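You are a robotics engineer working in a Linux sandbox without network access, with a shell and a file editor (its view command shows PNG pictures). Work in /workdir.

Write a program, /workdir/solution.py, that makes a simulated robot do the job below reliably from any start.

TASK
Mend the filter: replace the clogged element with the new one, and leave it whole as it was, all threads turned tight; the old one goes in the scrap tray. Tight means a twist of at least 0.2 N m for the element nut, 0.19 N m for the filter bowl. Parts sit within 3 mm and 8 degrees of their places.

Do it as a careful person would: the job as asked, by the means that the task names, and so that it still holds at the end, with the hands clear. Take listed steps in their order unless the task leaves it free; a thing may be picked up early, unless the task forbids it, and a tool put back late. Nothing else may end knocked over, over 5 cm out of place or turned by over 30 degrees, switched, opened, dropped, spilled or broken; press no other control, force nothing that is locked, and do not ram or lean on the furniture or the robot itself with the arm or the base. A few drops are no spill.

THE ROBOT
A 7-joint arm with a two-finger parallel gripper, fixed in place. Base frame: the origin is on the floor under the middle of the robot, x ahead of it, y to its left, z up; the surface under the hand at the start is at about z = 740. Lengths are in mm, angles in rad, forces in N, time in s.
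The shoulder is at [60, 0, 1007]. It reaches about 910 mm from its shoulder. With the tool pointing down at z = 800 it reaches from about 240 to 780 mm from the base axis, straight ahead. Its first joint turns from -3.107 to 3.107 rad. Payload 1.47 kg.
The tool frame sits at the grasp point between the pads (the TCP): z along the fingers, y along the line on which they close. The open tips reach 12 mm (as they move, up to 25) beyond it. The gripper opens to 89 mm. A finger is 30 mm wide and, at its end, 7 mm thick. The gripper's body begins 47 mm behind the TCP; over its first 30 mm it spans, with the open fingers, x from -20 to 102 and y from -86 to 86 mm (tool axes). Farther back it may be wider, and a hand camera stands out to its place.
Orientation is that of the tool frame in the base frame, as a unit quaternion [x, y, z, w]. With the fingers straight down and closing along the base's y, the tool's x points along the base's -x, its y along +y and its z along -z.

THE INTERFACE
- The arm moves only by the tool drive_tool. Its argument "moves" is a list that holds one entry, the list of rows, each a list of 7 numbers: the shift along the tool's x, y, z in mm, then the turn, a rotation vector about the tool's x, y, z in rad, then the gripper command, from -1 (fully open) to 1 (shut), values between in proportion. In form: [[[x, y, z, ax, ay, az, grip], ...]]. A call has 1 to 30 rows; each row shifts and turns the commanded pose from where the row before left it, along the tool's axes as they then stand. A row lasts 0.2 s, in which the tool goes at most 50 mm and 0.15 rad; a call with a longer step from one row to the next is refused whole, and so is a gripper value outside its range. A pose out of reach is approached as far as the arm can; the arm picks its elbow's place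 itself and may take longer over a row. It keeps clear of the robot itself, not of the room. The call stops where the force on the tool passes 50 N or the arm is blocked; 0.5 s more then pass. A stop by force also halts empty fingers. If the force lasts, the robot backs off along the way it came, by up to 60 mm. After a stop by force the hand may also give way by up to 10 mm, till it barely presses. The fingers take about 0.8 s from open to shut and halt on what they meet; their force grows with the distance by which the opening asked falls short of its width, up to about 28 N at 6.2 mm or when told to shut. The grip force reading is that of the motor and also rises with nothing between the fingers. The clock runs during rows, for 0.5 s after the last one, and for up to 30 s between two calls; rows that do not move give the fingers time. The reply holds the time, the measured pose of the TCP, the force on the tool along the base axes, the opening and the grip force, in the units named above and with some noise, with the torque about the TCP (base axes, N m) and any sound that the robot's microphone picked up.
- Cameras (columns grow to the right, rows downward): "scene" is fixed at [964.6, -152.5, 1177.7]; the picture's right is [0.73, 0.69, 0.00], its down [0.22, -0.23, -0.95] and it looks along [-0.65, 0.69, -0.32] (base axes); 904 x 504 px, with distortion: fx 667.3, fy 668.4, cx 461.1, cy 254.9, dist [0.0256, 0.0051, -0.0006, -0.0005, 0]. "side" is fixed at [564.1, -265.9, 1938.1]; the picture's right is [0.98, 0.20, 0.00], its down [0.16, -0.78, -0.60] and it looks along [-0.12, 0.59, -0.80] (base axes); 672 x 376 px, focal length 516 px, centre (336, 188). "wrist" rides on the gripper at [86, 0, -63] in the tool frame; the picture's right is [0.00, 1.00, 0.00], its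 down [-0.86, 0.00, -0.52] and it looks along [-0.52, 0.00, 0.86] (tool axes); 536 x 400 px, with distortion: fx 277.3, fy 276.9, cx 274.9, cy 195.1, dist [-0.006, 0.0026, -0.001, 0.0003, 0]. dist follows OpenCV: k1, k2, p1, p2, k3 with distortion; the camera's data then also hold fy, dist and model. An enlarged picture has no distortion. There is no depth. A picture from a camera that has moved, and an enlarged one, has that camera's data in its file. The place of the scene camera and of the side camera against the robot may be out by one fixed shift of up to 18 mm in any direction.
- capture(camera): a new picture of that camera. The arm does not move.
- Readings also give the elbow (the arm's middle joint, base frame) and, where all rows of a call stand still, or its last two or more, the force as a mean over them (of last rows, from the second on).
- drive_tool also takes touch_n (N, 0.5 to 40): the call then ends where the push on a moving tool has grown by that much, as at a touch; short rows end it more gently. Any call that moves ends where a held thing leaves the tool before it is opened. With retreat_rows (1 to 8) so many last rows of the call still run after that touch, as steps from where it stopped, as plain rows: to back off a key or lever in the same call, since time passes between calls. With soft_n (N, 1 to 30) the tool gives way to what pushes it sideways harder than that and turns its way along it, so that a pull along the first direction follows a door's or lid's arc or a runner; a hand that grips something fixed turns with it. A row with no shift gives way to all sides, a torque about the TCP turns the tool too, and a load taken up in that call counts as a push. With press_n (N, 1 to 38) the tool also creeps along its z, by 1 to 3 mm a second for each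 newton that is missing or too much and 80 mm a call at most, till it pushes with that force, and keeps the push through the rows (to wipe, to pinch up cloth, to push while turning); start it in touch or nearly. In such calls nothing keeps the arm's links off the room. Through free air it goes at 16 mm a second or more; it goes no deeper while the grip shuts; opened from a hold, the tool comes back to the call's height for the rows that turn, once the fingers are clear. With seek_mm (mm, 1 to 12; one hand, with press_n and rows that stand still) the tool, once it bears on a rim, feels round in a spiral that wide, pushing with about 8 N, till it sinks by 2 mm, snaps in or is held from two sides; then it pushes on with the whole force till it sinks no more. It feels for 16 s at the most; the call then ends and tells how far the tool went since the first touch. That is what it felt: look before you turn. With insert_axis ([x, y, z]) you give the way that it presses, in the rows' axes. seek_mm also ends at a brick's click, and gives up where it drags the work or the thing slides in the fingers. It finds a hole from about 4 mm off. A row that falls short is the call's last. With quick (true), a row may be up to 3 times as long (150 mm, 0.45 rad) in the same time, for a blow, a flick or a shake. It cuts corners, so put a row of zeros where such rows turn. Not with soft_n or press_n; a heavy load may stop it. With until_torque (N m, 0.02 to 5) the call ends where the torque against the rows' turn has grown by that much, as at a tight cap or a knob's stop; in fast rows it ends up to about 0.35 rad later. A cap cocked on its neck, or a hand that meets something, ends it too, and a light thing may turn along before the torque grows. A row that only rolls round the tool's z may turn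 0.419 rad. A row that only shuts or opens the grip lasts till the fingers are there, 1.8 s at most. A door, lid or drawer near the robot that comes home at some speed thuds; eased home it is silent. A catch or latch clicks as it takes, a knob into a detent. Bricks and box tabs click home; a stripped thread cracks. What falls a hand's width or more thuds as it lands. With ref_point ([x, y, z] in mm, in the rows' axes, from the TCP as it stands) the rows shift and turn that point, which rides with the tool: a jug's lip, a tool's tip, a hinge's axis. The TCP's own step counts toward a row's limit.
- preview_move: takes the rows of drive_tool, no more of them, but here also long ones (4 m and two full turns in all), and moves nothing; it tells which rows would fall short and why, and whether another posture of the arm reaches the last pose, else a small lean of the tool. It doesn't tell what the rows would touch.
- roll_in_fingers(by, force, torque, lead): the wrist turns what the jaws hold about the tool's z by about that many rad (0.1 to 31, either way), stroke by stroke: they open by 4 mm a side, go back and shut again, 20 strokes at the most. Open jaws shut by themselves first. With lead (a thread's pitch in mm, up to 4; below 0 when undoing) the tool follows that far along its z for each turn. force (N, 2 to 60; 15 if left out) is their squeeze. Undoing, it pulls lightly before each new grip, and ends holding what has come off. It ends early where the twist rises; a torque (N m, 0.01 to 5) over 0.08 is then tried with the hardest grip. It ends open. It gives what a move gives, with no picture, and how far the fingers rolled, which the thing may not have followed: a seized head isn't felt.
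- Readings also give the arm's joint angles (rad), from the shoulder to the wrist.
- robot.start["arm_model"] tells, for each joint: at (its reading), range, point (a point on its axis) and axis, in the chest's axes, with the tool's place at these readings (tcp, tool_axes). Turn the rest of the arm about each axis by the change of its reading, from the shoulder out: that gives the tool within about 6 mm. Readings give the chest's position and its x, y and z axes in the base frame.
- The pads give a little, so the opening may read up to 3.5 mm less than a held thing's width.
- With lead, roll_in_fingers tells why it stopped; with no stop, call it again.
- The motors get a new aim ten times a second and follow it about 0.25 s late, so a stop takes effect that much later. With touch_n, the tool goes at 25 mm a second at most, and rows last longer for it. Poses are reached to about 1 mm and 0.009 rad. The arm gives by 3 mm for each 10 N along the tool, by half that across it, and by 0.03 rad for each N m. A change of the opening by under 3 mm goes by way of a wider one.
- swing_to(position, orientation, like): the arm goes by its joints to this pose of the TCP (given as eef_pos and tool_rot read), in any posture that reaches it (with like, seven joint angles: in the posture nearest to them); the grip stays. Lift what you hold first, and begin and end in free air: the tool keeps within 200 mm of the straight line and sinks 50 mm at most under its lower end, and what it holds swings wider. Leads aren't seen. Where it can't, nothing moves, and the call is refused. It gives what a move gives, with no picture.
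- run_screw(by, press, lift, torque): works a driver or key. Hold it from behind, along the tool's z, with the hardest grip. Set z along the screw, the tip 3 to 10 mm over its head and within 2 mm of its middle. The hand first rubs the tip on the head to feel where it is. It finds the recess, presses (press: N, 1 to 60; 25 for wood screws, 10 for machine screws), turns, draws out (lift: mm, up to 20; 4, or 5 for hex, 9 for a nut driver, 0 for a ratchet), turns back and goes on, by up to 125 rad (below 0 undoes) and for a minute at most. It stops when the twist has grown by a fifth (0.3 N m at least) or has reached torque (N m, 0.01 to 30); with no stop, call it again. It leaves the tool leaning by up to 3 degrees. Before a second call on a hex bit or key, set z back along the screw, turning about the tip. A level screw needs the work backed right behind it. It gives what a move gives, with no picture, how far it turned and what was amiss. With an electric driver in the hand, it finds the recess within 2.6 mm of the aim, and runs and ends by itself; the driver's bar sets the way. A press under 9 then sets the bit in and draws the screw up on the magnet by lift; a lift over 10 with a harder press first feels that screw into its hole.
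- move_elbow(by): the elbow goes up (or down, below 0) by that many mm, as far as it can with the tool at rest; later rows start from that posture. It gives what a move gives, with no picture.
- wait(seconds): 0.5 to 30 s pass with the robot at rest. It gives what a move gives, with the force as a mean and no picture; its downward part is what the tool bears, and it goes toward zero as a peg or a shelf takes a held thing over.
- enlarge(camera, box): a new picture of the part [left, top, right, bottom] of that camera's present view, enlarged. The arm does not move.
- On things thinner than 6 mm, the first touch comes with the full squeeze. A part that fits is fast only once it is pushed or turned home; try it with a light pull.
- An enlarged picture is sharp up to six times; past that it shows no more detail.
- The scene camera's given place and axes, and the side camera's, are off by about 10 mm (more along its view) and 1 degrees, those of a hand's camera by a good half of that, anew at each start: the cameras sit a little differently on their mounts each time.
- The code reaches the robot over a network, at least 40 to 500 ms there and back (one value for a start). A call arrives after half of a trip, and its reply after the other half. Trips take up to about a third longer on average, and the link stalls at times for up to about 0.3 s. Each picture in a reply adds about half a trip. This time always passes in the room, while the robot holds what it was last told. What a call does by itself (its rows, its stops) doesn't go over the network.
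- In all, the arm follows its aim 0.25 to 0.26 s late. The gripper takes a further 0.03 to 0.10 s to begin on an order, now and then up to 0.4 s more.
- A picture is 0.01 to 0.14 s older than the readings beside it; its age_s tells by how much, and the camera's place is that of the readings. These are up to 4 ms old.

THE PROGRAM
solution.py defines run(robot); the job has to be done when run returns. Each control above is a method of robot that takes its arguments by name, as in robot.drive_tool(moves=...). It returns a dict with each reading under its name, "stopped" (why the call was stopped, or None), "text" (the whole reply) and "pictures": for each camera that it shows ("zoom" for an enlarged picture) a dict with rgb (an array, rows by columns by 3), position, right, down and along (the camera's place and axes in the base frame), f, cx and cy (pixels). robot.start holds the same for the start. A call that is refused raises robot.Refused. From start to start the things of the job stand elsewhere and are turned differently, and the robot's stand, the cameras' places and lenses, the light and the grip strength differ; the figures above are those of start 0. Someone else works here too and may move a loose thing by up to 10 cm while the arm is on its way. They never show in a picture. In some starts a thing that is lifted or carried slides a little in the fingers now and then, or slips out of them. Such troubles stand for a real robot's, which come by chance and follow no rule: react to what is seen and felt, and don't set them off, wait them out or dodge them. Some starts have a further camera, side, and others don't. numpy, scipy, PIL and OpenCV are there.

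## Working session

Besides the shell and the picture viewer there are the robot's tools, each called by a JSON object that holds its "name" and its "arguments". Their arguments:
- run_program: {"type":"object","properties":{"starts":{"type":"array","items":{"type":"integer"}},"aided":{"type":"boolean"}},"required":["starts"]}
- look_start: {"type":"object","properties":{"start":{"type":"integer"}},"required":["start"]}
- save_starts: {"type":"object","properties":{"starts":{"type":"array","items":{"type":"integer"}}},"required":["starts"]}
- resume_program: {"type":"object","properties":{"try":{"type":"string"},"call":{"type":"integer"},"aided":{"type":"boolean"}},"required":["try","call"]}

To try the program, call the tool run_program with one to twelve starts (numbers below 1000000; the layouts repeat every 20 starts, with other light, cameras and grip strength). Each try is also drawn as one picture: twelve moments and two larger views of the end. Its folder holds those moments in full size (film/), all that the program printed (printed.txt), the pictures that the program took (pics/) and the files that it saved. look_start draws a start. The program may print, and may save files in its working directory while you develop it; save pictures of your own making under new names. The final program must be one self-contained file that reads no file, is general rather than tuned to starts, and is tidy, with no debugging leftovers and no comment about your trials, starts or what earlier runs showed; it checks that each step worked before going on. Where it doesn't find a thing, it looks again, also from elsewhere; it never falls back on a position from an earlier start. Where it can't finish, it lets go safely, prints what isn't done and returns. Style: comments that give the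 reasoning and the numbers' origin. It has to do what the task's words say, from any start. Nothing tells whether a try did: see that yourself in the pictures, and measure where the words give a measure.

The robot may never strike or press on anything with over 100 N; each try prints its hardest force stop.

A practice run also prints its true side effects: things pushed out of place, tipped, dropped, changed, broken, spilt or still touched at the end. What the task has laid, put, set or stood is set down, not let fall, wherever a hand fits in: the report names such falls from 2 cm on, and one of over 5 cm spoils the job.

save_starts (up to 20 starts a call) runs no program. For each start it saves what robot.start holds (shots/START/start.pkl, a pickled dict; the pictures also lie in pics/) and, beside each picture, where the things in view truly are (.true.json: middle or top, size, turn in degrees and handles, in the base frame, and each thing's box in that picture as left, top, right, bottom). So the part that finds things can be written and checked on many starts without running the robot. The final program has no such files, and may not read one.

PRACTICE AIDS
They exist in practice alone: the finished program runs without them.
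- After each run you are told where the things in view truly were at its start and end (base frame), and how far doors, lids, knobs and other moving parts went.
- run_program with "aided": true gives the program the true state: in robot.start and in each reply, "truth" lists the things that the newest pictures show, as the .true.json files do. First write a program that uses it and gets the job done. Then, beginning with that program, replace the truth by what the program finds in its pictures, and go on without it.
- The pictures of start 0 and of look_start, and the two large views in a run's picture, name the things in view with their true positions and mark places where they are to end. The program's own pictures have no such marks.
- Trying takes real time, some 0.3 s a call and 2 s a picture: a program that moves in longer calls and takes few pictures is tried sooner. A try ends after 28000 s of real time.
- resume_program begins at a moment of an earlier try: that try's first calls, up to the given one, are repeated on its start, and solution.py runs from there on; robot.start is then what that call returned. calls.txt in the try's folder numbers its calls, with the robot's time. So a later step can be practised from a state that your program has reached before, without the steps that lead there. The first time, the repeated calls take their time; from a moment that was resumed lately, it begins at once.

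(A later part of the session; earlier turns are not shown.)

```bash
cd /workdir && sed -n 1,420p solution.py
```

```text
"""Mend the filter: bowl off, nut off, old element to the scrap tray, new element on, nut and bowl tight.

Things are found by their outlines against the teal table. The filter itself serves to calibrate the
hand camera, every approach is guarded by touch, and every step is checked by the finger opening, the
height of contact or the twist at the wrist. Units are mm, rad, N and N m.
"""
from contextlib import suppress
from dataclasses import dataclass, replace

import cv2
import numpy as np
from scipy.ndimage import distance_transform_edt, map_coordinates
from scipy.optimize import least_squares
from scipy.spatial.transform import Rotation


class Failed(Exception):
    """A step cannot be done."""


class Blocked(Failed):
    """Something is in the hand's way."""


class Lost(Failed):
    """A thing is nowhere on the table that it can be had from."""


class Slipped(Exception):
    """The held part has left the fingers."""


# ---------------------------------------------------------------- the things of the job

def rings(*radius_height):
    """Corner points of a round body, from (radius, height) pairs."""
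    angle = np.linspace(0, 2 * np.pi, 48, endpoint=False)
    return np.vstack([np.c_[r * np.cos(angle), r * np.sin(angle), np.full(48, z)] for r, z in radius_height])


def grid(*axes):
    """All combinations of the given coordinates, one to a row."""
    return np.stack(np.meshgrid(*axes, indexing='ij'), axis=-1).reshape(-1, len(axes)).astype(float)


def placed(points, pose):
    """A thing's points in the base frame; a pose is (x, y, z, yaw) of the middle of its foot."""
    c, s = np.cos(pose[3]), np.sin(pose[3])
    return points @ np.array([[c, s, 0], [-s, c, 0], [0, 0, 1]]) + pose[:3]


@dataclass(eq=False)
class Thing:
    name: str
    body: np.ndarray            # corners of its convex shape
    rim: np.ndarray             # corners of the piece that shows crisp edges; glossy flanks mirror the table
    pose: np.ndarray = None     # where it was last seen on the table, None while it is elsewhere
    fallen: bool = False

    @property
    def height(self):
        return self.body[:, 2].max()

    @property
    def radius(self):
        return np.hypot(*self.body[:, :2].T).max()

    def own(self, points):
        """Points of the base frame in its own frame."""
        return placed(points - self.pose[:3], np.r_[0, 0, 0, -self.pose[3]])

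    def covers(self, points):
        """Which of these points lie within its footprint."""
        return (np.abs(self.own(points)[..., :2]) <= self.body[:, :2].max(axis=0)).all(axis=-1)


@dataclass(eq=False)
class Part(Thing):
    width: float = 0            # where the fingers hold it
    hold: float = 0             # TCP above its foot when held
    seat: float = 0             # its foot above the table when it is home on the filter
    pitch: float = 0            # of its thread, if it has one
    entry: float = 0            # its foot above the table where that thread begins
    twist: float = 0            # what the task calls tight

    def on_its_side(self):
        """The part as it lies after a fall, its middle over the origin and its top toward x.

        It may have rolled up against the filter's plate, so the fingertips stay just above those 13 mm.
        """
        x, y, z = self.body.T
        body = np.c_[z - self.height / 2, y, x + self.radius]
        return Part(self.name, body, body, fallen=True, width=2 * self.radius, hold=TIP + 16)


# Sizes were measured on the parts, by touch and from the hand camera's pictures.
PLATE = grid((-84.8, 84.8), (-51.85, 51.85), (0, 13.2))
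TRAY = grid((-75, 75), (-55, 55), (0, 30))
BOWL = rings((28.5, 0), (27.3, 71), (17.5, 90))
CAP = rings((27.3, 68.5), (27.3, 71))
NUT = rings((13.3, 0), (13.3, 15))
NUT_FACE = rings((12.9, 15))
ELEMENT = rings((15, 0), (15, 38))
ELEMENT_RIM = rings((14.75, 0), (14.9, 37.4))
STUD_TIP = 94       # above the table
TRAY_FLOOR = 4
TIP = 25            # how far the fingertips reach past the TCP at openings under 45 mm


# ---------------------------------------------------------------- pictures

class View:
    """One picture, free of distortion. mount is the camera's error: a shift (mm) and a turn (mrad)."""

    def __init__(self, picture, mount=(0,) * 6):
        self.f = picture['f']
        self.centre = np.array([picture['cx'], picture['cy']]) - 0.5    # pixel i spans i to i + 1
        self.origin = np.array(picture['position'], float)
        self.axes = np.column_stack([picture['right'], picture['down'], picture['along']])
        self.mount = np.array(mount, float)
        rgb = picture['rgb']
        if 'dist' in picture:
            lens, ideal = (np.array([[self.f, 0, self.centre[0]], [0, fy, self.centre[1]], [0, 0, 1]])
                           for fy in (picture.get('fy', self.f), self.f))
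            rgb = cv2.undistort(rgb, lens, np.array(picture['dist'], float), None, ideal)
        red, green, self.blue = cv2.split(cv2.GaussianBlur(rgb.astype(np.float32), (0, 0), 0.8))
        # The table is greener and brighter than any part, so this always rises outward across an outline.
        self.contrast = 2.5 * green - 1.5 * red
        # Green over red ignores shade: about 0.3 on the table, 0 on grey, -0.4 on brown, -1 on the tray.
        self.hue = np.log((green + 6) / (red + 6))
        self.yellow = np.log((green + 6) / (self.blue + 6))
        teal = self.hue >= min(0.18, np.percentile(self.hue, 90))
        self.table = (self.hue > np.median(self.hue[teal]) - 0.13) & (green > 0.4 * np.median(green[teal]))
        self.red = cv2.blur((self.hue < -0.6).astype(np.float32), (9, 9)) > 0.15    # grown to its blurred rim

    def local(self, points):
        turn = cv2.Rodrigues(self.mount[3:] / 1000)[0]
        return ((points - self.origin) @ self.axes - self.mount[:3]) @ turn

    def project(self, points):
        q = self.local(points)
        return self.centre + self.f * q[..., :2] / np.maximum(q[..., 2:], 1)

    def scale(self, point):
        """Pixels to a millimetre at that point."""
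        return self.f / max(self.local(point)[2], 1)

    def lookup(self, mask, pixels):
        """The mask's values at these pixels, False outside the picture."""
        u, v = np.moveaxis(np.rint(pixels).astype(int), -1, 0)
        rows, columns = mask.shape
        return mask[v.clip(0, rows - 1), u.clip(0, columns - 1)] & (u >= 0) & (u < columns) & (v >= 0) & (v < rows)

    def silhouette(self, shape, pose):
        mask = np.zeros(self.table.shape, np.uint8)
        return cv2.fillConvexPoly(mask, cv2.convexHull(self.project(placed(shape, pose)).astype(np.int32)), 1) > 0

    def outline(self, shape, pose, count):
        """Evenly spread points of the shape that form its outline here, and the outward normals in the picture."""
        pixels = self.project(placed(shape, pose))
        order = cv2.convexHull(pixels.astype(np.float32), returnPoints=False)[:, 0]
        order = np.append(order, order[0])
        sides = np.diff(pixels[order], axis=0)
        run = np.r_[0, np.cumsum(np.hypot(*sides.T))]
        at = (np.arange(count) + 0.5) / count * run[-1]
        points = np.column_stack([np.interp(at, run, shape[order, k]) for k in range(3)])
        sides = sides[np.searchsorted(run, at) - 1]
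        return points, sides[:, ::-1] * [1, -1] / np.hypot(*sides.T)[:, None]

    def edges(self, shape, pose, reach):
        """Outline points with the edge pixel found within reach (mm) of each, its normal, and their share of all."""
        points, normals = self.outline(shape, pose, 96)
        raised = points[:, 2] > 1       # the foot is blurred by its own shadow
        points, normals = points[raised], normals[raised]
        pixels = self.project(placed(points, pose))
        reach = np.ceil(reach * self.scale(placed(shape, pose).mean(axis=0))) + 1
        steps = np.arange(-reach, reach + 0.1, 0.5)
        lines = pixels[:, None] + steps[:, None] * normals[:, None]
        along = normals[:, None, ::-1] * [-1, 1]
        profile = np.mean([map_coordinates(self.contrast, (lines + k * along).T[::-1], order=1, cval=np.nan).T
                           for k in (-1.5, 0, 1.5)], axis=0)
        rise = np.nan_to_num(profile[:, 2:] - profile[:, :-2])
        peak = rise.argmax(axis=1).clip(1, rise.shape[1] - 2)
        a, b, c = (rise[np.arange(len(peak)), peak + k] for k in (-1, 0, 1))
        shift = steps[peak + 1] + 0.25 * np.clip((a - c) / np.minimum(a - 2 * b + c, -1e-6), -1, 1)
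        clear = b > 4                   # grey levels to a pixel; grain stays below that
        return points[clear], (pixels + shift[:, None] * normals)[clear], normals[clear], 1 / max(len(peak), 1)

    def misfit(self, edges, pose):
        """How far (mm) the outline at this pose lies outside each of the edges."""
        points, pixels, normals, _ = edges
        world = placed(points, pose)
        return np.sum((self.project(world) - pixels) * normals, axis=1) * self.local(world)[:, 2] / self.f

    def agreement(self, shape, pose, tolerance=0.4):
        """How well edges within the tolerance (mm) pin the outline in its least held direction; a circle gives 1."""
        edges = _, _, normals, share = self.edges(shape, pose, 3 * tolerance)
        normals = normals[np.abs(self.misfit(edges, pose)) < tolerance]
        return 2 * share * np.linalg.eigvalsh(normals.T @ normals)[0]


def search(view, shape, yaws, coloured, spots, z):
    """Rough poses, best first, with the thing's colour just inside its outline and table just outside.

    spots are the middles of 48 mm tiles; within a tile the outline is only shifted, not drawn anew.
    """
    step = np.clip(np.ptp(shape[:, 1]) / 12, 2.4, 6)
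    offsets = grid(*[np.arange(-24 + step / 2, 24, step)] * 2, (0,))
    covered = ~view.table
    matches = []
    for spot in spots:
        middle = np.r_[spot, z + shape[:, 2].mean()]
        pixels = view.project(middle + offsets)
        if not view.lookup(covered, pixels).any():
            continue
        shifts = pixels - view.project(middle)
        margin = max(step * view.scale(middle), 2)
        best = (0, None)
        for yaw in yaws:
            pose = np.r_[spot, z, yaw]
            points, normals = view.outline(shape, pose, 40)
            pixels = view.project(placed(points, pose)) + shifts[:, None]
            # The narrow margin centres the match, the wide one forgives the grid's coarseness.
            score = np.mean([view.lookup(coloured, pixels - k * margin * normals)
                             & view.lookup(view.table, pixels + k * margin * normals) for k in (0.6, 1.6)], axis=(0, 2))
            if score.max() > best[0]:
                best = (score.max(), pose + np.r_[offsets[score.argmax()], 0])
        if best[0] > 0.4:       # things partly hidden by another still reach this
            matches.append(best)
    return sorted(matches, key=lambda match: -match[0])


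def fit(sights, values, reaches, prior):
    """Adjust values until outlines lie on the pictures' edges, looking less far (mm) in each round.

    sights(values) lists (view, shape, pose). prior is the spread expected of each value; it only
    matters for what the pictures leave open.
    """
    first = values = np.array(values, float)
    for reach in reaches:
        found = [view.edges(shape, pose, reach) for view, shape, pose in sights(values)]
        width = max(reach / 6, 0.12)    # edges further off than this count less and less

        def residuals(guess):
            misfits = [view.misfit(edges, pose) for (view, _, pose), edges in zip(sights(guess), found)]
            return np.concatenate(misfits + [0.1 * (guess - first) / prior])

        values = least_squares(residuals, values, loss='cauchy', f_scale=width, x_scale=prior).x
    return values


def fit_pose(view, shape, pose, reaches=(8, 4, 2, 1)):
    """Refine place and yaw of a thing whose height is known."""
    def posed(values):
        return pose + np.insert(values, 2, 0)

    return posed(fit(lambda values: [(view, shape, posed(values))], np.zeros(3), reaches, np.array([10, 10, 0.1])))


# ---------------------------------------------------------------- the arm

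SHOULDER = np.array([60, 0])
TURN = 2.4          # the hand's usual turn: camera toward the robot, wrist 0.7 rad short of its limit
WRIST_LIMIT = 2.8   # the greatest turn used


def polar(position):
    """Distance and bearing from the axis of the arm's first joint."""
    x, y = np.moveaxis(np.asarray(position)[..., :2] - SHOULDER, -1, 0)
    return np.hypot(x, y), np.arctan2(y, x)


def cartesian(radius, bearing):
    return SHOULDER + radius * np.array([np.cos(bearing), np.sin(bearing)])


def wrapped(angle):
    return (angle + np.pi) % (2 * np.pi) - np.pi


def hand_axes(position, turn, lean=0):
    """Tool axes: fingers down, camera side turned from 'away from the robot', then fingers swung outward by lean."""
    return Rotation.from_euler('ZYZ', [polar(position)[1], -lean, turn]).as_matrix() * [1, -1, -1]


def lean_to_reach(position):
    """With the fingers down, the arm reaches a 649 mm arc about (70 out, 760 up); a radian of lean adds 220 mm."""
    farthest = 70 + np.sqrt(max(649 ** 2 - (position[2] - 760) ** 2, 0))
    return np.clip((polar(position)[0] - farthest) / 220, 0, 0.6)


class Arm:
    """Moves the hand in the coordinates (radius, bearing, z, turn, lean).

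    Rows are steps from the commanded pose, which lies off the measured one whenever the arm flexes,
    so the commanded pose is kept here as the aim.
    """

    def __init__(self, robot):
        self.robot = robot
        self.grip = -1
        self.held = None
        self.mount = np.zeros(6)
        self.read(robot.start)
        self.aim = self.measured()
        # The hand camera in the tool frame, to aim enlargements without taking a picture first.
        view = View(robot.start['pictures']['wrist'])
        self.eye = (self.axes.T @ (view.origin - self.position), self.axes.T @ view.axes)
        self.lens = (view.f, view.centre, np.array(view.table.shape[::-1]))

    def read(self, reply):
        self.position = np.array(reply['eef_pos'], float)
        self.axes = Rotation.from_quat(reply['tool_rot']).as_matrix()
        self.joints = list(reply['joint angles'])
        self.opening = reply['opening']
        self.force = np.array(reply.get('mean force', reply['contact_force']), float)
        self.moment = reply['moment'][2]
        return bool(reply.get('stopped'))

    def measured(self):
        radius, bearing = polar(self.position)
        hand = Rotation.from_euler('z', -bearing) * Rotation.from_matrix(self.axes * [1, -1, -1])
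        lean, _, turn = hand.as_euler('YXZ')
        turn = wrapped(turn + self.joints[6]) - self.joints[6]      # unwrapped as the wrist joint is
        return np.array([radius, bearing, self.position[2], turn, -lean])

    def drive(self, steps, **options):
        """Run rows of shift and turn with the present grip. True if something stopped them."""
        rows = [np.round(step, 7).tolist() + [float(self.grip)] for step in steps]
        return any(self.read(self.robot.drive_tool(moves=[rows[k:k + 30]], **options)) for k in range(0, len(rows), 30))

    def rest(self):
        self.drive([np.zeros(6)] * 2)

    def check_hold(self):
        if self.held and self.opening < self.held.width - 6:
            self.held = None
            raise Slipped

    def go(self, goal, speed=200, rate=2, **options):
        """Move the aim evenly to the goal, within that speed (mm/s) and rate (rad/s). True if something stopped it."""
        change = np.abs(goal - self.aim)
        length = np.linalg.norm(change[:3] * [1, max(goal[0], self.aim[0]), 1])
        angle = change[1] + change[3] + change[4]
        if length or change[4]:
            rate = min(rate, 0.7)       # only a pure roll may turn more than 0.15 rad in a row's 0.2 s
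        count = int(max(length / speed, angle / rate) / 0.2) + 1
        frames = []
        for radius, bearing, z, turn, lean in np.linspace(self.aim, goal, count + 1):
            position = np.r_[cartesian(radius, bearing), z]
            frames.append((position, hand_axes(position, turn, lean)))
        steps = [np.r_[axes.T @ (there - here), Rotation.from_matrix(axes.T @ turned).as_rotvec()]
                 for (here, axes), (there, turned) in zip(frames, frames[1:])]
        stopped = self.drive(steps + [np.zeros(6)], **options)
        self.aim = goal
        if stopped:
            self.rest()     # gives the fingers time to shut, should it have been a part slipping out
            self.aim = np.where(change > 1e-6, self.measured(), goal)
        self.check_hold()
        return stopped

    def move(self, position, turn, lean=0, **options):
        """Go on an arc about the robot. The hand leans as asked, or else as its reach needs."""
        return self.go(np.r_[polar(position), position[2], turn, lean or lean_to_reach(position)], **options)

    def slide(self, z, speed=25, touch=4):
        """Go straight up or down to z and stop at a touch. True if it touched."""
        return self.go(np.r_[self.aim[:2], z, self.aim[3:]], speed, touch_n=touch)

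    def roll(self, angle, sink=0, **options):
        """Turn about the upright, in the sense that tightens, and go down by sink meanwhile."""
        return self.go(self.aim - [0, 0, sink, angle, 0], **options)

    def rise(self, z):
        if self.aim[2] < z:
            self.move(np.r_[cartesian(*self.aim[:2]), z], self.aim[3], speed=100)

    def travel(self, position, turn, **options):
        """Up first, then across, more gently with a load; and back again if something is in the way."""
        self.rise(position[2])
        start = self.aim
        if self.move(position, turn, speed=100 if self.held else 200, **options):
            self.go(start)
            raise Blocked('the arm was stopped on its way')

    def settle(self, position, turn, lean=0):
        """Reach a nearby pose exactly: rows end some mm off, a move by the joints within 0.5 mm."""
        if self.move(position, turn, lean, touch_n=5):
            return False
        orientation = Rotation.from_matrix(hand_axes(position, *self.aim[3:])).as_quat()
        try:
            self.read(self.robot.swing_to(position=[float(x) for x in position], orientation=orientation.tolist(),
                                          like=self.joints))
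        except self.robot.Refused:
            pass        # the check below decides whether the rows came close enough
        self.check_hold()
        return np.linalg.norm(self.position - position) < 2.5

    def relax(self):
        """Give way till the tool barely presses: the arm flexes 0.3 mm a newton along the tool, half that across."""
        self.rest()
        self.drive([np.r_[self.axes.T @ self.force * [0.15, 0.15, 0.3], 0, 0, 0], np.zeros(6), np.zeros(6)])
        self.aim = self.measured()
        self.check_hold()

    def seek(self):
        """Feel round for the way on under the held part, and press it home."""
        self.drive([np.zeros(6)] * 3, press_n=8, seek_mm=6)
        self.relax()

    def land(self, z):
        """Go down to a contact expected at z, the last 10 mm slowly. True if it touched."""
        return (self.aim[2] > z + 13 and self.slide(z + 10)) or self.slide(z - 15, speed=7, touch=3)

    def open(self, width):
        self.held = None
        self.grip = 1 - 2 * min(width, 89) / 89
        self.rest()

    def shut(self, width, tolerance=3.5):
```

```bash
cd /workdir && cp solution.py solution_036.py && sed -n 420,800p solution.py
```

```text
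    def shut(self, width, tolerance=3.5):
        """Grip hard. True if what is between the fingers has that width; the pads give up to 3.5 mm."""
        self.grip = 1
        self.rest()
        return abs(self.opening - width) < tolerance

    def twist_at_rest(self):
        """A new reading of the twist in the sense of tightening, good to about 0.04 N m."""
        self.drive([np.zeros(6)])
        return self.moment

    def look(self):
        return View(self.robot.capture(camera='wrist')['pictures']['wrist'], self.mount)

    def look_closely(self, points):
        """An enlarged picture of these points, with room for 12 mm of error in their place."""
        (place, axes), (f, centre, size) = self.eye, self.lens
        q = ((points - self.position) @ self.axes - place) @ axes
        depth = np.maximum(q[:, 2:], 20)
        pixels, room = centre + f * q[:, :2] / depth, 12 * f / depth
        low = np.clip((pixels - room).min(axis=0), 0, size - 40)
        high = np.clip((pixels + room).max(axis=0), low + 40, size)
        reply = self.robot.enlarge(camera='wrist', box=[int(x) for x in (*low, *high)])
        return View(reply['pictures']['zoom'], self.mount)


# ---------------------------------------------------------------- the job

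CELL = 5            # of the map of bare table
TRIES = 5
AGREED = 0.28       # a true outline reaches 0.36 and more, a false one about 0.2 at most
SLACK_TWIST = 0.15  # a running thread takes under 0.05 N m
NOWHERE = np.full(2, np.inf)


class Job:
    def __init__(self, robot):
        self.robot = robot
        self.arm = Arm(robot)
        self.table = 740        # as the task gives it; a touch on the filter corrects it
        self.filter = Thing('filter', PLATE, PLATE)
        self.tray = Thing('scrap tray', TRAY, TRAY)
        self.bowl = Part('filter bowl', BOWL, CAP, width=34, hold=101, seat=34, pitch=2, entry=40, twist=0.19)
        self.nut = Part('element nut', NUT, NUT_FACE, width=26, hold=27, seat=82.2, pitch=1, entry=88.2, twist=0.2)
        self.old, self.new = (Part(name, ELEMENT, ELEMENT_RIM, width=29.5, hold=36, seat=44.2, entry=44.2)
                              for name in ('clogged element', 'new element'))
        self.things = (self.filter, self.tray, self.bowl, self.nut, self.old, self.new)
        self.on_filter = {self.bowl, self.nut, self.old}
        self.dropped = set()
        self.cramped = []       # places where the leaning hand met something
        self.doubtful = []      # parts whose twist could not be shown to be enough
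        self.side = np.arange(-900, 901, CELL)
        self.cells = grid(self.side, self.side, (0,))
        self.bare = np.zeros(len(self.cells), bool)

    # ------------------------------------------------------------ finding things

    def go_above(self, spot, turn=TURN, height=195, **options):
        """At this height the fingers clear the whole filter, and the camera the leaning leaflet, at any turn."""
        if self.arm.held:
            height = max(160, self.arm.held.hold + STUD_TIP + 18)    # low, yet clear of stud and nut
        self.arm.travel(np.r_[spot[:2], self.table + height], turn, **options)

    def mark_bare(self, view, mask):
        cells = self.cells + [0, 0, self.table]
        near = np.linalg.norm(cells - view.origin, axis=1) < 550    # further off, a small error reaches far
        self.bare |= near & view.lookup(mask, view.project(cells))

    def look(self):
        view = self.arm.look()
        self.mark_bare(view, cv2.morphologyEx(view.table.astype(np.uint8), cv2.MORPH_OPEN, np.ones((7, 7))) > 0)
        return view

    def others(self, but):
        """The things that stand on the table, besides that one."""
        return [thing for thing in self.things if thing is not but and thing.pose is not None]

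    def matches(self, view, thing):
        """What looks like the thing in this picture, best first: (it or its fallen form, rough pose)."""
        spots = grid(*[np.arange(-800, 900, 48)] * 2)
        spots = spots[(polar(spots)[0] > 200) & (polar(spots)[0] < 840)]
        if isinstance(thing, Part):
            coloured, yaws = ~view.table, np.arange(0, 2 * np.pi if thing is self.bowl else np.pi, np.pi / 12)
            forms = [(thing, [0]), (thing.on_its_side(), yaws)]
        else:
            coloured = ~view.table & (view.red == (thing is self.tray))
            forms = [(thing, np.arange(0, np.pi, np.pi / 20))]
        rough = [(score, form, pose) for form, yaws in forms
                 for score, pose in search(view, form.body, yaws, coloured, spots, self.table)]
        others = self.others(thing) if isinstance(thing, Part) else []
        found = []
        for _, form, pose in sorted(rough, key=lambda match: -match[0]):
            if (not any(other.covers(pose[:3]) for other in others)
                    and all(np.linalg.norm(pose[:2] - at[:2]) > 25 for same, at in found if same is form)):
                found.append((form, pose))
        return found

    def viewpoints(self, thing):
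        """Where to look: its last place, where the fixed cameras see its like, then all over the table."""
        last = thing.pose
        if last is not None:
            yield last, TURN
        self.park()     # a part that slipped out beyond the table's edge would be lost
        for camera in ('scene', 'side'):
            if camera in self.robot.start['pictures']:
                for _, pose in self.matches(View(self.robot.capture(camera=camera)['pictures'][camera]), thing)[:1]:
                    yield pose, TURN
        if last is not None:
            yield last, -1.2
        middle = polar(self.robot.start['eef_pos'] if self.filter.pose is None else self.filter.pose)[1]
        for turn in (TURN, 0):
            for bearing in (0, 0.5, 1, -0.5, -1):
                yield cartesian(480, middle + bearing), turn

    def scan(self, thing, spot, turn):
        """The view from above a spot, and the matches in it. A wall may be there, so the empty hand feels its way."""
        with suppress(Blocked):
            self.go_above(spot, turn, **({} if self.arm.held else {'touch_n': 6}))
        view = self.look()
        return view, self.matches(view, thing)

    def worth_a_visit(self, thing, place):
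        """False for likenesses that cannot be the thing."""
        if thing is self.filter and thing.pose is not None:
            # Nobody moves it by more than 10 cm; the leaflet, whose corners look like the plate's, is further off.
            return np.linalg.norm(place - thing.pose[:2]) < 130
        # A wall's foot or the table's edge looks like a small part, but never was bare, and has table on one side only.
        distance = np.linalg.norm(self.cells[:, :2] - place, axis=1)
        return (not isinstance(thing, Part) or self.is_over(place) or self.bare[distance < 12].all()
                or self.bare[(distance > 50) & (distance < 90)].mean() > 0.58)

    def is_over(self, place):
        return np.linalg.norm(place[:2] - self.arm.position[:2]) < 60

    def sightings(self, thing):
        """Likenesses of the thing, each seen from about above it: (view, form, rough pose)."""
        for spot, turn in self.viewpoints(thing):
            view, matches = self.scan(thing, spot, turn)
            places = [pose[:2] for _, pose in matches if self.worth_a_visit(thing, pose[:2])][:4]
            for k, place in enumerate(places):
                if any(np.linalg.norm(place - earlier) < 40 for earlier in places[:k]):
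                    continue
                if not self.is_over(place):
                    view, matches = self.scan(thing, place, turn)
                nearby = [(form, pose) for form, pose in matches
                          if np.linalg.norm(pose[:2] - place) < 60 and self.is_over(place)]
                # The upright form goes first, since its test is the stricter one.
                for match in sorted(nearby[:3], key=lambda match: match[0].fallen):
                    yield view, *match
        raise Lost(f'the {thing.name} was not found')

    def stands_out(self, view, thing, form, pose):
        """True if this form hides the table, while the table shows round it."""
        gap = distance_transform_edt(~view.silhouette(form.body, pose)) / view.scale(pose[:3])
        known = np.any([view.silhouette(other.body, other.pose) for other in self.others(thing)], axis=0)
        ring = (gap > 4) & (gap < 12) & ~known      # closer in there is its shadow
        pixels = view.project(self.cells + [0, 0, self.table])
        inside, ring, known, table, red = (view.lookup(mask, pixels)
                                           for mask in (gap == 0, ring, known, view.table, view.red))
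        # Where it hides what was free table, it has come there since, perhaps up against something.
        free = self.free(thing)
        if (inside & free).sum() > 0.45 * inside.sum():
            ring &= free
        # At a corner of something larger, the table shows on two thirds of the way round at most.
        return ((inside & (table | known | red & (thing is not self.old))).sum() < 0.35 * inside.sum()
                and (ring & table).sum() > 0.8 * ring.sum())

    def confirm(self, thing, form, pose):
        """Take the thing's exact pose from a close look, if that shows this form of it there."""
        if thing is self.filter:    # from across the plate both its short edges show, and hide their own shadows
            self.go_above(pose, 1.2 + wrapped(2 * (pose[3] + np.pi / 2 - polar(pose)[1] - 1.2)) / 2)
        view = self.arm.look_closely(placed(form.body, pose))
        if form.fallen:     # pleats and glass have no crisp edge, so the border of the table's colour serves
            view.contrast = cv2.GaussianBlur(100 * view.table.astype(np.float32), (0, 0), 2)
            pose = fit_pose(view, form.rim, pose, (8, 5, 3))
            shown = self.stands_out(view, thing, form, pose)
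        else:
            pose = fit_pose(view, form.rim, pose)
            # A free upright part reaches 0.57 and more, a fallen one 0.42; the hand hides some of the plate.
            shown = view.agreement(form.rim, pose) > (AGREED if thing is self.filter else 0.48)
        if shown and thing is self.old:
            # The new one stands about too. Its pleats have over 0.5 of the table's blue, clogged ones under 0.35.
            top = form.body[form.body[:, 2] > form.height - 0.1]
            pleats = view.silhouette(form.body, pose) & ~view.silhouette(top, pose)
            shown = np.median(view.blue[pleats]) < 0.44 * np.median(view.blue[view.table])
        if shown:
            thing.pose = form.pose = pose
        return shown

    def find(self, thing):
        """Set the thing's pose from new pictures, and end about above it. Gives the thing, or its fallen form."""
        if thing.pose is not None and thing is not self.tray:
            if thing is not self.filter:
                self.go_above(thing.pose)
            if self.confirm(thing, thing, thing.pose):
                return thing
        for view, form, pose in self.sightings(thing):
            if thing is self.tray:      # its red is proof enough, and it has room to spare
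                thing.pose = pose
            elif not self.confirm(thing, form, pose):
                continue
            # What it hides counts as bare; room() adds its footprint again.
            self.mark_bare(view, cv2.dilate(view.silhouette(form.body, pose).astype(np.uint8), np.ones((15, 15))) > 0)
            return form

    def calibrate(self, views, pose):
        """Fit the filter's pose and the hand camera's mount together; plate and cap give two depths."""
        def sights(values):
            plate = np.r_[values[:2], self.table, values[2]]
            for view in views:
                view.mount = values[3:]
            return [(view, shape, at) for view in views
                    for shape, at in ((PLATE, plate), (CAP, plate + [0, 0, self.bowl.seat, 0]))]

        spread = np.array([20, 20, 0.2, 6, 6, 6, 10, 10, 10])
        values = fit(sights, np.r_[pose[[0, 1, 3]], self.arm.mount], (14, 10, 6, 3, 1.5, 1), spread)
        if np.mean([view.agreement(shape, at) for view, shape, at in sights(values)]) < 0.45:
            return False
        self.filter.pose, self.arm.mount = np.r_[values[:2], self.table, values[2]], values[3:]
        return True

    def survey(self):
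        """Find everything before taking the filter apart."""
        for _, _, pose in self.sightings(self.filter):
            views = []
            # Turning the hand parts the mount's error from the filter's place; shifting shows its tilt.
            for turn, shift in ((TURN, (0, 50, 0)), (TURN, (20, -50, 0)), (0.6, (0, 0, 0)), (-1.2, (0, 0, 0))):
                self.go_above(pose[:3] + hand_axes(pose, turn) @ shift, turn, height=205)
                self.look()
                views.append(self.arm.look_closely(placed(np.vstack([PLATE, BOWL + [0, 0, self.bowl.seat]]), pose)))
            if self.calibrate(views, pose):
                break
        foot = self.feel(self.bowl, slack=15)
        if foot is None:
            raise Failed('the filter is not where it was seen')
        self.table += foot - self.bowl.seat
        self.calibrate(views, self.filter.pose)
        self.bare |= self.filter.covers(self.cells)
        self.find(self.new)
        self.find(self.tray)

    # ------------------------------------------------------------ room on the table

    def free(self, but):
        """The cells that a picture has shown bare, and where nothing has been put since."""
        return self.bare & ~np.any([thing.covers(self.cells) for thing in self.others(but)], axis=0)

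    def room(self, points, but):
        """Distance from each point to the nearest cell that isn't free."""
        distance = CELL * distance_transform_edt(self.free(but).reshape(len(self.side), -1))
        return map_coordinates(distance, np.moveaxis((points[..., :2] - self.side[0]) / CELL, -1, 0), order=1)

    def roomiest(self, grips, but, failures=0):
        """Of these (spot, turn, width), the one that leaves most room for fingers, camera and body.

        After failures it is the next best at a clearly different turn, lest the same try be made again.
        """
        camera, body = grid((60, 110), (-25, 25), (0,)), grid((-20, 20), (-70, 70), (0,))
        hands = [spot[:3] + np.vstack([grid((-16, 0, 16), (-width / 2 - 21, width / 2 + 21), (0,)), camera, body])
                 @ hand_axes(spot, turn).T for spot, turn, width in grips]
        room = self.room(np.array(hands), but)
        score = (3 * room[:, :6].min(axis=1).clip(0, 15) + 2 * room[:, 6:10].min(axis=1).clip(0, 10)
                 + room[:, 6:].clip(0, 40).mean(axis=1))
        # A leaning hand should close on a level line.
        score -= [0.3 * abs(turn - TURN) + 100 * lean_to_reach(spot) * abs(np.sin(turn)) for spot, turn, _ in grips]
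        ranked = []
        for k in np.argsort(-score):
            if all(abs(grips[k][1] - turn) > 0.5 for _, turn, _ in ranked):
                ranked.append(grips[k])
        return ranked[failures % len(ranked)]

    def best_turn(self, spot, part, but, failures=0):
        return self.roomiest([(spot, turn, part.width) for turn in np.linspace(-TURN, TURN, 25)], but, failures)[1]

    def free_spot(self, but, to_tip=False):
        """The spot nearest to the hand with 100 mm of room, else the roomiest; to_tip adds room to lean the hand."""
        radius, bearing = polar(self.cells)
        near, far = (400, 490) if to_tip else (330, 620)        # where the arm reaches with ease
        within = (radius > near) & (radius < far)
        cells, outward = self.cells[within, :2], np.c_[np.cos(bearing), np.sin(bearing)][within]
        room = self.room(cells, but)
        if to_tip:
            # The part, and the camera beyond it, need half that room; but the hand's wide body, which swings
            # 80 mm inward, needs all of it toward the other things.
            obstacles = [thing.pose for thing in self.others(but)] + self.cramped
            room = np.min([2 * room, 2 * self.room(cells + 90 * outward, but)]
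                          + [np.linalg.norm(cells - back * outward - at[:2], axis=1) - self.bowl.radius
                             for at in obstacles for back in (0, 80)], axis=0)
        way = np.linalg.norm(cells - self.arm.position[:2], axis=1)
        return np.r_[cells[np.argmax(room.clip(0, 100) / (1 + way / 800))], self.table]

    # ------------------------------------------------------------ handling parts

    def hover(self, part, foot, turn):
        """Bring the open fingers just above a part. True if nothing was in their way."""
        self.arm.open(part.width + 22)
        return self.arm.settle(foot[:3] + [0, 0, part.height + TIP + 10], turn)

    def close_in(self, part, foot, turn):
        """Lower the open fingers round a part. True if nothing was in their way."""
        return self.hover(part, foot, turn) and not self.arm.slide(foot[2] + part.hold)

    def still_there(self, part):
        """Someone may have moved the part since it was found."""
        view = self.arm.look_closely(placed(part.rim, part.pose))
        pose = fit_pose(view, part.rim, part.pose, (4, 2, 1))
        return view.agreement(part.rim, pose) > AGREED and np.linalg.norm(pose[:2] - part.pose[:2]) < 3

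    def grasp(self, part, turn):
        """Take hold of an upright part that was just found, on its axis. True if it is in the hand."""
        self.go_above(part.pose, turn)
        ready = self.hover(part, part.pose, turn) and self.still_there(part)
        if ready and not self.arm.slide(part.pose[2] + part.hold):
            if self.arm.shut(part.width):
                self.arm.held = part
                return True
            self.arm.open(part.width + 22)
        return False

    def set_down(self, spot, turn, floor=0):
        """Put the held part on a floor that high over the table. False if it met something else."""
        part = self.arm.held
        self.go_above(spot, turn)
        z = self.table + floor + part.hold
        # A part that has slid or swung in the fingers touches early, but not as early as on the tray's rim.
        if not self.arm.land(z) or self.arm.position[2] > z + 22:
            self.bare &= np.linalg.norm(self.cells[:, :2] - spot[:2], axis=1) > 50
            return False
        part.pose = np.r_[self.arm.position[:2], self.table + floor, 0]
        self.arm.open(part.width + 16)
        self.arm.slide(self.table + floor + part.height + TIP + 15)
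        return True

    def park(self):
        """Stand the held part, if there is one, on a free spot of the table."""
        for _ in range(TRIES):
            if self.arm.held:
                spot = self.free_spot(self.arm.held)
                self.set_down(spot, self.best_turn(spot, self.arm.held, self.arm.held))
        if self.arm.held:
            raise Failed('no free place to set a part down')

    # ------------------------------------------------------------ parts that have slipped out

    def heading(self, form):
        """The hand's turn that puts the camera over a fallen part's top; only the bowl's ends are told apart."""
        turn = wrapped(form.pose[3] - polar(form.pose)[1])
        return turn if form.name == self.bowl.name else wrapped(2 * turn) / 2

    def nut_as_it_rests(self):
        """The nut, or its fallen form if it is upside down.

        Its underside has a hub, 14 mm wide and 4 mm high. If that points up, the fingertips sink past it.
        """
        nut = self.nut
        top = nut.pose[:3] + [0, 0, nut.height + TIP]
        self.arm.open(21)
        if self.arm.settle(top + [0, 0, 10], TURN) and self.arm.land(top[2]) and self.arm.position[2] < top[2] - 2:
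            return replace(nut, fallen=True, pose=np.r_[nut.pose[:3], polar(nut.pose)[1]])
        return nut

    def lay_out(self, part, form, failures):
        """Move a part into the open, where the leaning hand has room and reach; if it lies, top away from the robot."""
        heading, length = self.heading(form), np.ptp(form.body[:, 0])
        # Upright it is held from any side; lying it is held across or, if short enough, by its ends.
        if not form.fallen:
            ways = [(angle, form.width) for angle in np.arange(0, np.pi, np.pi / 8)]
        else:
            ways = [(0, form.width)] + [(np.pi / 2, length)] * int(length < 60)
        # Holding it off its middle keeps the fingers clear of what it may have come to rest against.
        grips = [(form.pose[:3] + shift * length * hand_axes(form.pose, turn)[:, 0], turn, width)
                 for angle, width in ways for turn in wrapped(heading + angle + np.array([0, np.pi]))
                 for shift in (0, 0.2, -0.2) if abs(turn) < WRIST_LIMIT]
        spot, turn, width = self.roomiest(grips, part, failures)
        held = replace(form, width=width)
        self.go_above(spot, turn)
        self.close_in(held, spot, turn)
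        if self.arm.position[2] > spot[2] + held.hold + 5:      # a leaning finger's corner touches that much early
            return False
        if not self.arm.shut(width, tolerance=5.5):
            self.arm.open(width + 22)
```

```bash
cd /workdir && sed -n 800,1185p solution.py
```

```text
            self.arm.open(width + 22)
            return False
        self.arm.held = held
        turn = np.clip(wrapped(turn - heading), -WRIST_LIMIT, WRIST_LIMIT)
        if not any(self.set_down(self.free_spot(part, to_tip=True), turn) for _ in range(TRIES)):
            raise Failed('no free place to lay a part out')
        part.pose = held.pose
        return True

    def tip_up(self, part, form):
        """Grip the part with the hand leaning back, tip it nearly a quarter turn and set it down. False if not gripped.

        At leans of -0.55 and 0.92 rad, camera and forearm clear the table, and the fingers' corners reach
        29 and 27 mm down. The pads cover a part that is short of the TCP by about the height of its middle.
        """
        middle, outward = form.height / 2, hand_axes(form.pose, 0)[:, 0]
        short = min(middle, 12)
        above = form.pose[:3] + short * outward + [0, 0, 110]
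        self.go_above(above, 0)
        self.arm.open(form.width + 22)
        down = self.arm.settle(above, 0, -0.55) and not self.arm.slide(self.table + 31.5)
        gripped = down and self.arm.shut(form.width)
        if gripped:
            self.arm.held = form
            self.arm.slide(above[2])
            self.arm.move(above, 0, 0.92, touch_n=8)
            self.arm.land(self.table + max(np.ptp(form.body[:, 0]) / 2 + short, 27))
            part.pose = np.r_[(above + (31.5 - middle) * outward)[:2], self.table, 0]
        self.arm.open(form.width + 16)
        self.arm.slide(above[2] + 50)
        self.arm.move(above + [0, 0, 50], 0)
        if not down:
            self.cramped.append(form.pose)
        return gripped

    def drag(self, level, goal, turn):
        """Lower the fingertips to that level and draw them to the goal. True if they came down on something.

        They push what lies ahead of them, and take what lies under them along with about 5 N.
        """
        touched = self.arm.slide(self.table + level + TIP, touch=3)
        if touched:
            self.arm.roll(0, sink=1.5)
        self.arm.move(np.r_[goal[:2], self.arm.aim[2]], turn, touch_n=10)
        return touched

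    def start_drag(self, spot, turn):
        self.go_above(spot, turn)
        self.arm.open(14)
        self.arm.settle(np.r_[spot[:2], self.table + 185], turn)

    def drag_toward(self, spot, goal):
        """Get a part away from what it lies against, by 60 mm at most. At this turn the hand juts out least."""
        way = (goal - spot)[:2]
        self.start_drag(spot, WRIST_LIMIT)
        self.drag(10, spot[:2] + way * min(1, 60 / max(np.linalg.norm(way), 1)), WRIST_LIMIT)

    def pick_up(self, part):
        """Get a part on the table into the hand, upright; an awkward one is first moved into the open."""
        laid, failures = NOWHERE, 0
        for _ in range(4 * TRIES):
            form = self.find(part)
            in_the_open = np.linalg.norm(form.pose[:2] - laid) < 70
            either_way_up = form is self.nut and part in self.dropped
            if either_way_up and in_the_open:
                form = self.nut_as_it_rests()
            if form.fallen:     # its shadow makes a nut on its rim look turned by up to 0.45 rad
                ready = in_the_open and abs(self.heading(form)) < 0.7
            else:
                ready = in_the_open or not (either_way_up or failures > 1 or lean_to_reach(part.pose[:3] + [0, 0, 130]))
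            if failures > 2:
                self.drag_toward(form.pose[:3], self.free_spot(part))
                failures = 0
            elif ready and form.fallen:
                if not self.tip_up(part, form):
                    laid = NOWHERE
            elif ready and self.grasp(part, self.best_turn(part.pose, part, part, failures)):
                return
            elif not ready and self.lay_out(part, form, failures):
                laid, failures = part.pose[:2], 0
            else:
                failures += 1
        raise Lost(f'the {part.name} could not be picked up')

    def wipe(self, yaw, stations):
        """Draw the fingertips outward, 5 mm over the filter's head, then 6 over its plate. True if they touched."""
        turns = yaw - polar(stations)[1]
        ways = [(stations[2], turn, 0) for turn in wrapped(turns[2] + np.array([0, np.pi])) if abs(turn) < WRIST_LIMIT]
        turns += self.roomiest(ways, None)[1] - turns[2]
        self.start_drag(stations[0], turns[0])
        return self.drag(39, stations[1], turns[1]) | self.drag(19, stations[2], turns[2])

    def clear_filter(self):
        """A grey part hardly shows on the grey filter, and no grip fits there; so all sides are wiped, by feel."""
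        self.find(self.filter)
        for quarter in range(4):
            yaw = self.filter.pose[3] + quarter * np.pi / 2
            # The 30 mm wide fingers start clear of the boss, step down past head and screws, and end past the plate.
            way = (39, 53, 74) if quarter % 2 else (39, 70, 107)
            for lane in (-28, 28):      # beside the pipe fittings
                for _ in range(3):
                    if not self.wipe(yaw, placed(grid(way, (lane,), (0,)), np.r_[self.filter.pose[:3], yaw])):
                        break

    def patch_in_tray(self):
        """Points, 2 mm apart, of what interrupts the red of the tray's floor; None if too few for an element."""
        self.find(self.tray)
        self.go_above(self.tray.pose, turn=0)       # from here the fingers hide none of it
        view = self.look()
        points = placed(grid(np.arange(-64, 65, 2), np.arange(-44, 45, 2), (TRAY_FLOOR + 15,)), self.tray.pose)
        floor = view.silhouette(points, np.zeros(4))
        greener, yellower = (shade - np.median(shade[floor]) for shade in (view.hue, view.yellow))
        # Sheen on the floor comes close to the pleats' hue, but not to their yellow.
        unlike = ((greener > 0.4) & ~view.table) | ((greener > 0) & (yellower > 0.2))
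        patch = points[view.lookup(unlike, view.project(points))]
        return patch if len(patch) > 80 else None   # an element gives over 200, the empty tray under 20

    def set_down_anew(self, patch):
        """Lift an element that has fallen into the tray, and put it down. False if the fingers didn't fit in."""
        ways = []
        for turn in np.linspace(-TURN, TURN, 25):
            axes = hand_axes(self.tray.pose, turn)
            low, high = np.percentile(patch @ axes, (2, 98), axis=0)
            middle, width = axes @ (low + high) / 2, high[1] - low[1] + 12
            corners = middle + grid((-15, 15), (-width / 2 - 7, width / 2 + 7), (0,)) @ axes.T
            ways.append(((TRAY.max(axis=0) - np.abs(self.tray.own(corners)))[:, :2].min(), turn, width, middle))
        _, turn, width, middle = max(ways, key=lambda way: way[:2])
        self.go_above(middle, turn)
        self.arm.open(width)
        z = self.table + TRAY_FLOOR + TIP + 8
        gripped = not self.arm.slide(z) and self.arm.shut(36, tolerance=12)     # across, along or slantwise
        if gripped:
            self.arm.held = replace(self.old, width=self.arm.opening)
            self.arm.slide(z + 60)      # clear of the tray
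            self.arm.land(z)
        self.arm.open(width)
        return gripped

    def fell_into_tray(self):
        """True if the clogged element lies in the tray; it is then set down there properly."""
        patch = self.patch_in_tray()
        for _ in range(TRIES):
            if patch is None or self.set_down_anew(patch):
                break
            self.drag_toward(patch.mean(axis=0), self.tray.pose[:3])
            patch = self.patch_in_tray()
        return patch is not None and self.patch_in_tray() is not None

    # ------------------------------------------------------------ at the filter

    def on_axis(self, height):
        return np.r_[self.filter.pose[:2], self.table + height]

    def feel(self, part, slack=2):
        """The height of the part's foot on the filter, by a touch on its top; None if it isn't there."""
        if np.linalg.norm(self.arm.position[:2] - self.filter.pose[:2]) > 10:
            self.go_above(self.filter.pose)
        highest, lowest = part.entry + 7 + slack, part.seat - slack     # it may be perched on the stud's tip
        reach = part.height + TIP
        start = self.on_axis(max(highest + part.height, STUD_TIP) + TIP + 5)
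        self.arm.rise(start[2])
        self.arm.open(14)       # wide enough to pass the stud, narrow enough to meet every part
        touched = self.arm.settle(start, TURN) and self.arm.slide(self.table + lowest + reach - 2, speed=7, touch=3)
        foot = self.arm.position[2] - reach - self.table
        self.arm.slide(start[2])
        return foot if touched and lowest < foot < highest else None

    def regrip(self, part, turn):
        """Let go, turn the hand and grip again."""
        self.arm.open(part.width + 18)
        self.arm.roll(self.arm.aim[3] - turn)
        if not self.arm.shut(part.width):
            raise Slipped

    def stroke(self, part, angle, limit, press=0):
        """Turn the part from a new grip, following its thread. True if the twist rose to the limit."""
        self.regrip(part, np.sign(angle) * TURN)
        if press:
            self.arm.roll(0, sink=press)
        stopped = self.arm.roll(angle, sink=angle / (2 * np.pi) * part.pitch, until_torque=limit)
        if press:
            self.arm.roll(0, sink=-press)
        return stopped

    def foot_in_hand(self, part):
        return self.arm.aim[2] - part.hold - self.table

    def comes_away(self):
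        """Try a slow pull, far below the filter's weight. True if the gripped part followed."""
        aim, z = self.arm.aim[2], self.arm.position[2]
        self.arm.slide(z + 4.5, speed=4, touch=4)
        if self.arm.position[2] > z + 2.5:
            return True
        self.arm.roll(0, sink=self.arm.aim[2] - aim)
        return False

    def unscrew(self, part):
        """With the open fingers round the part: True once it is gripped and off its thread."""
        if self.foot_in_hand(part) > part.entry - 1:
            self.regrip(part, TURN)
            if not part.pitch or self.comes_away():
                return True
            # Caught by the thread's very start it jams; from further in, one sweep passes that point.
            self.stroke(part, TURN, SLACK_TWIST, press=0.7)
        while self.foot_in_hand(part) < part.entry + part.pitch:
            tight = self.foot_in_hand(part) < part.seat + 0.7
            stopped = self.stroke(part, -2 * TURN, 1 if tight else SLACK_TWIST)
            # Pull before letting go, since a part left on the thread's start may catch again.
            if self.foot_in_hand(part) > part.entry - 1.5 and self.comes_away():
                return True
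            if stopped:
                break
        return False

    def draw_off(self, part):
        """Lift the held part clear of the stud, giving way where it rubs. False if it stays caught."""
        for _ in range(TRIES):
            if not self.arm.slide(self.table + STUD_TIP + 10 + part.hold, touch=5):
                return True
            self.arm.relax()
        self.arm.slide(self.table + part.seat + part.hold, speed=8)
        return False

    def take_off(self, part):
        """Undo the part if it is threaded, and lift it clear. False if it isn't on the filter."""
        for _ in range(TRIES):
            self.find(self.filter)
            foot = self.feel(part)
            if foot is None:
                return False
            if self.close_in(part, self.on_axis(foot), TURN) and self.arm.shut(part.width) and self.unscrew(part):
                self.arm.held = part
                if self.draw_off(part):
                    return True
            self.arm.open(part.width + 22)
        if part in self.dropped:    # what was felt may be the part hanging askew
            return False
        raise Failed(f'the {part.name} does not come off')

    def fetch(self, part):
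        """Get the part into the hand, from wherever it is."""
        if self.arm.held is not part and not (part in self.on_filter and self.take_off(part)):
            self.on_filter.discard(part)
            self.pick_up(part)
        self.on_filter.discard(part)
        part.pose = None

    def lower_onto_filter(self, part):
        """Leave the held part on its seat or the start of its thread. False if it is still held."""
        if not self.arm.settle(self.on_axis(STUD_TIP + 8 + part.hold), TURN):
            return False
        z = self.table + part.entry + part.hold
        self.arm.slide(z - 5, speed=8, touch=3)
        for _ in range(3):      # it may stop on the stud's tip, and again on the shoulder below
            if self.arm.position[2] > z + 2.5:
                self.arm.seek()
        off = self.arm.position - self.on_axis(part.entry + part.hold)
        astray = np.hypot(*off[:2]) > 6.5 or abs(off[2]) > 2.5
        # A part that resists a pull has caught its thread, at whatever height the fingers hold it.
        if astray and (not part.pitch or self.comes_away()) and self.draw_off(part):
            return False
        self.on_filter.add(part)
        self.arm.open(part.width + 22)
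        return True

    def screw_home(self, part):
        """Run the part from the start of its thread down to its seat. False if it doesn't get there."""
        foot = self.feel(part)
        if foot is None or not self.close_in(part, self.on_axis(foot), TURN):
            return False
        stopped = self.stroke(part, 2 * TURN, SLACK_TWIST, press=1)
        if self.comes_away():
            self.arm.land(self.table + foot + part.hold)
            return False
        while not stopped and self.foot_in_hand(part) > part.seat - 1:
            stopped = self.stroke(part, 2 * TURN, SLACK_TWIST)
        return True

    def slow_stroke(self, part):
        """Turn on in small steps until the twist holds at twice what is asked. Gives the greatest twist that held."""
        zero = np.mean([self.arm.twist_at_rest() for _ in range(8)])
        self.regrip(part, TURN)
        twists, best, aim = [0], 0, 2 * part.twist
        while best < aim and len(twists) <= 120:    # no further than the wrist's 4.8 rad
            if twists[-1] < aim:
                # The bowl ends at a hard stop, where a step of 0.02 rad adds 0.2 N m.
                self.arm.roll(0.04 if part is self.nut else 0.02, rate=0.03)
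                twists.append(self.arm.moment - zero)
            else:
                twists.append(self.arm.twist_at_rest() - zero)
            best = max(best, sum(twists[-4:]) / 4)  # a mean of four halves the noise
        self.arm.open(part.width + 22)
        return best

    def tighten(self, part):
        """Turn the seated part tight, with a margin, since the greatest of many noisy means reads some 0.04 N m high.

        The fingers slip over the nut's knurl at about 0.3 N m; each of its corners then takes it a little further.
        """
        if not self.close_in(part, self.on_axis(part.seat), TURN):
            return False
        best = self.slow_stroke(part)
        if best < 2 * part.twist:
            best = max(best, self.slow_stroke(part))
        print(f'{part.name}: {best:.2f} N m measured, {part.twist} asked')
        if best < part.twist + 0.04:
            self.doubtful.append(part.name)
        return True

    # ------------------------------------------------------------ the steps

    def remove(self, part):
        self.fetch(part)
        self.park()
        return True

    def discard(self, part):
        if part in self.dropped and not self.arm.held and self.fell_into_tray():
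            return True
        self.fetch(part)
        self.find(self.tray)
        turn = self.best_turn(self.tray.pose, part, self.tray)
        return self.arm.held and self.set_down(self.tray.pose, turn, TRAY_FLOOR) and self.patch_in_tray() is not None

    def fit_on(self, part):
        self.fetch(part)
        self.find(self.filter)
        if not (self.arm.held and self.lower_onto_filter(part)):
            self.park()     # a new grip holds it centred and upright again
            return False
        done = not part.pitch or self.screw_home(part)
        self.arm.open(part.width + 22)
        foot = self.feel(part)
        # Only a part that is down on its seat is tightened, never one that binds on a crossed thread.
        done = done and foot is not None and foot < part.seat + 1.2 and (not part.pitch or self.tighten(part))
        self.arm.open(part.width + 22)
        return done

    def attempt(self, step, part):
        """Repeat a step until it has worked."""
        wipes = 0
        for _ in range(2 * TRIES):
            try:
                if step(part):
                    return
                continue
            except Slipped:
                print(f'the {part.name} slipped out of the fingers')
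                self.dropped.add(part)
                part.pose = np.r_[self.arm.position[:2], self.table, 0]
            except Lost:
                if self.arm.held or part not in self.dropped or wipes == 2:
                    raise
                self.clear_filter()
                part.pose, wipes = self.filter.pose, wipes + 1
            self.on_filter.add(part)    # it may have dropped onto the stud; a touch will tell
        raise Failed('too many tries')

    def withdraw(self):
        """Let go safely and take the hand well clear."""
        with suppress(Failed, Slipped):
            self.park()
        with suppress(Slipped):
            if self.arm.held:
                self.arm.slide(self.table + self.arm.held.hold)     # onto whatever is below
        self.arm.open(self.arm.opening + 16)
        self.arm.rise(self.table + 240)


def run(robot):
    job = Job(robot)
    steps = [('take off the filter bowl', job.remove, job.bowl),
             ('take off the element nut', job.remove, job.nut),
             ('put the clogged element in the scrap tray', job.discard, job.old),
             ('fit the new element', job.fit_on, job.new),
             ('tighten the element nut', job.fit_on, job.nut),
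             ('tighten the filter bowl', job.fit_on, job.bowl)]
    try:
        job.survey()
        while steps:
            job.attempt(*steps[0][1:])
            steps.pop(0)
        print(f'not shown to be tight: {", ".join(job.doubtful)}' if job.doubtful else 'the filter is mended')
    except (Failed, robot.Refused) as trouble:
        print(f'stopped: {trouble}. Not done: ' + '; '.join(words for words, _, _ in steps))
    job.withdraw()
```

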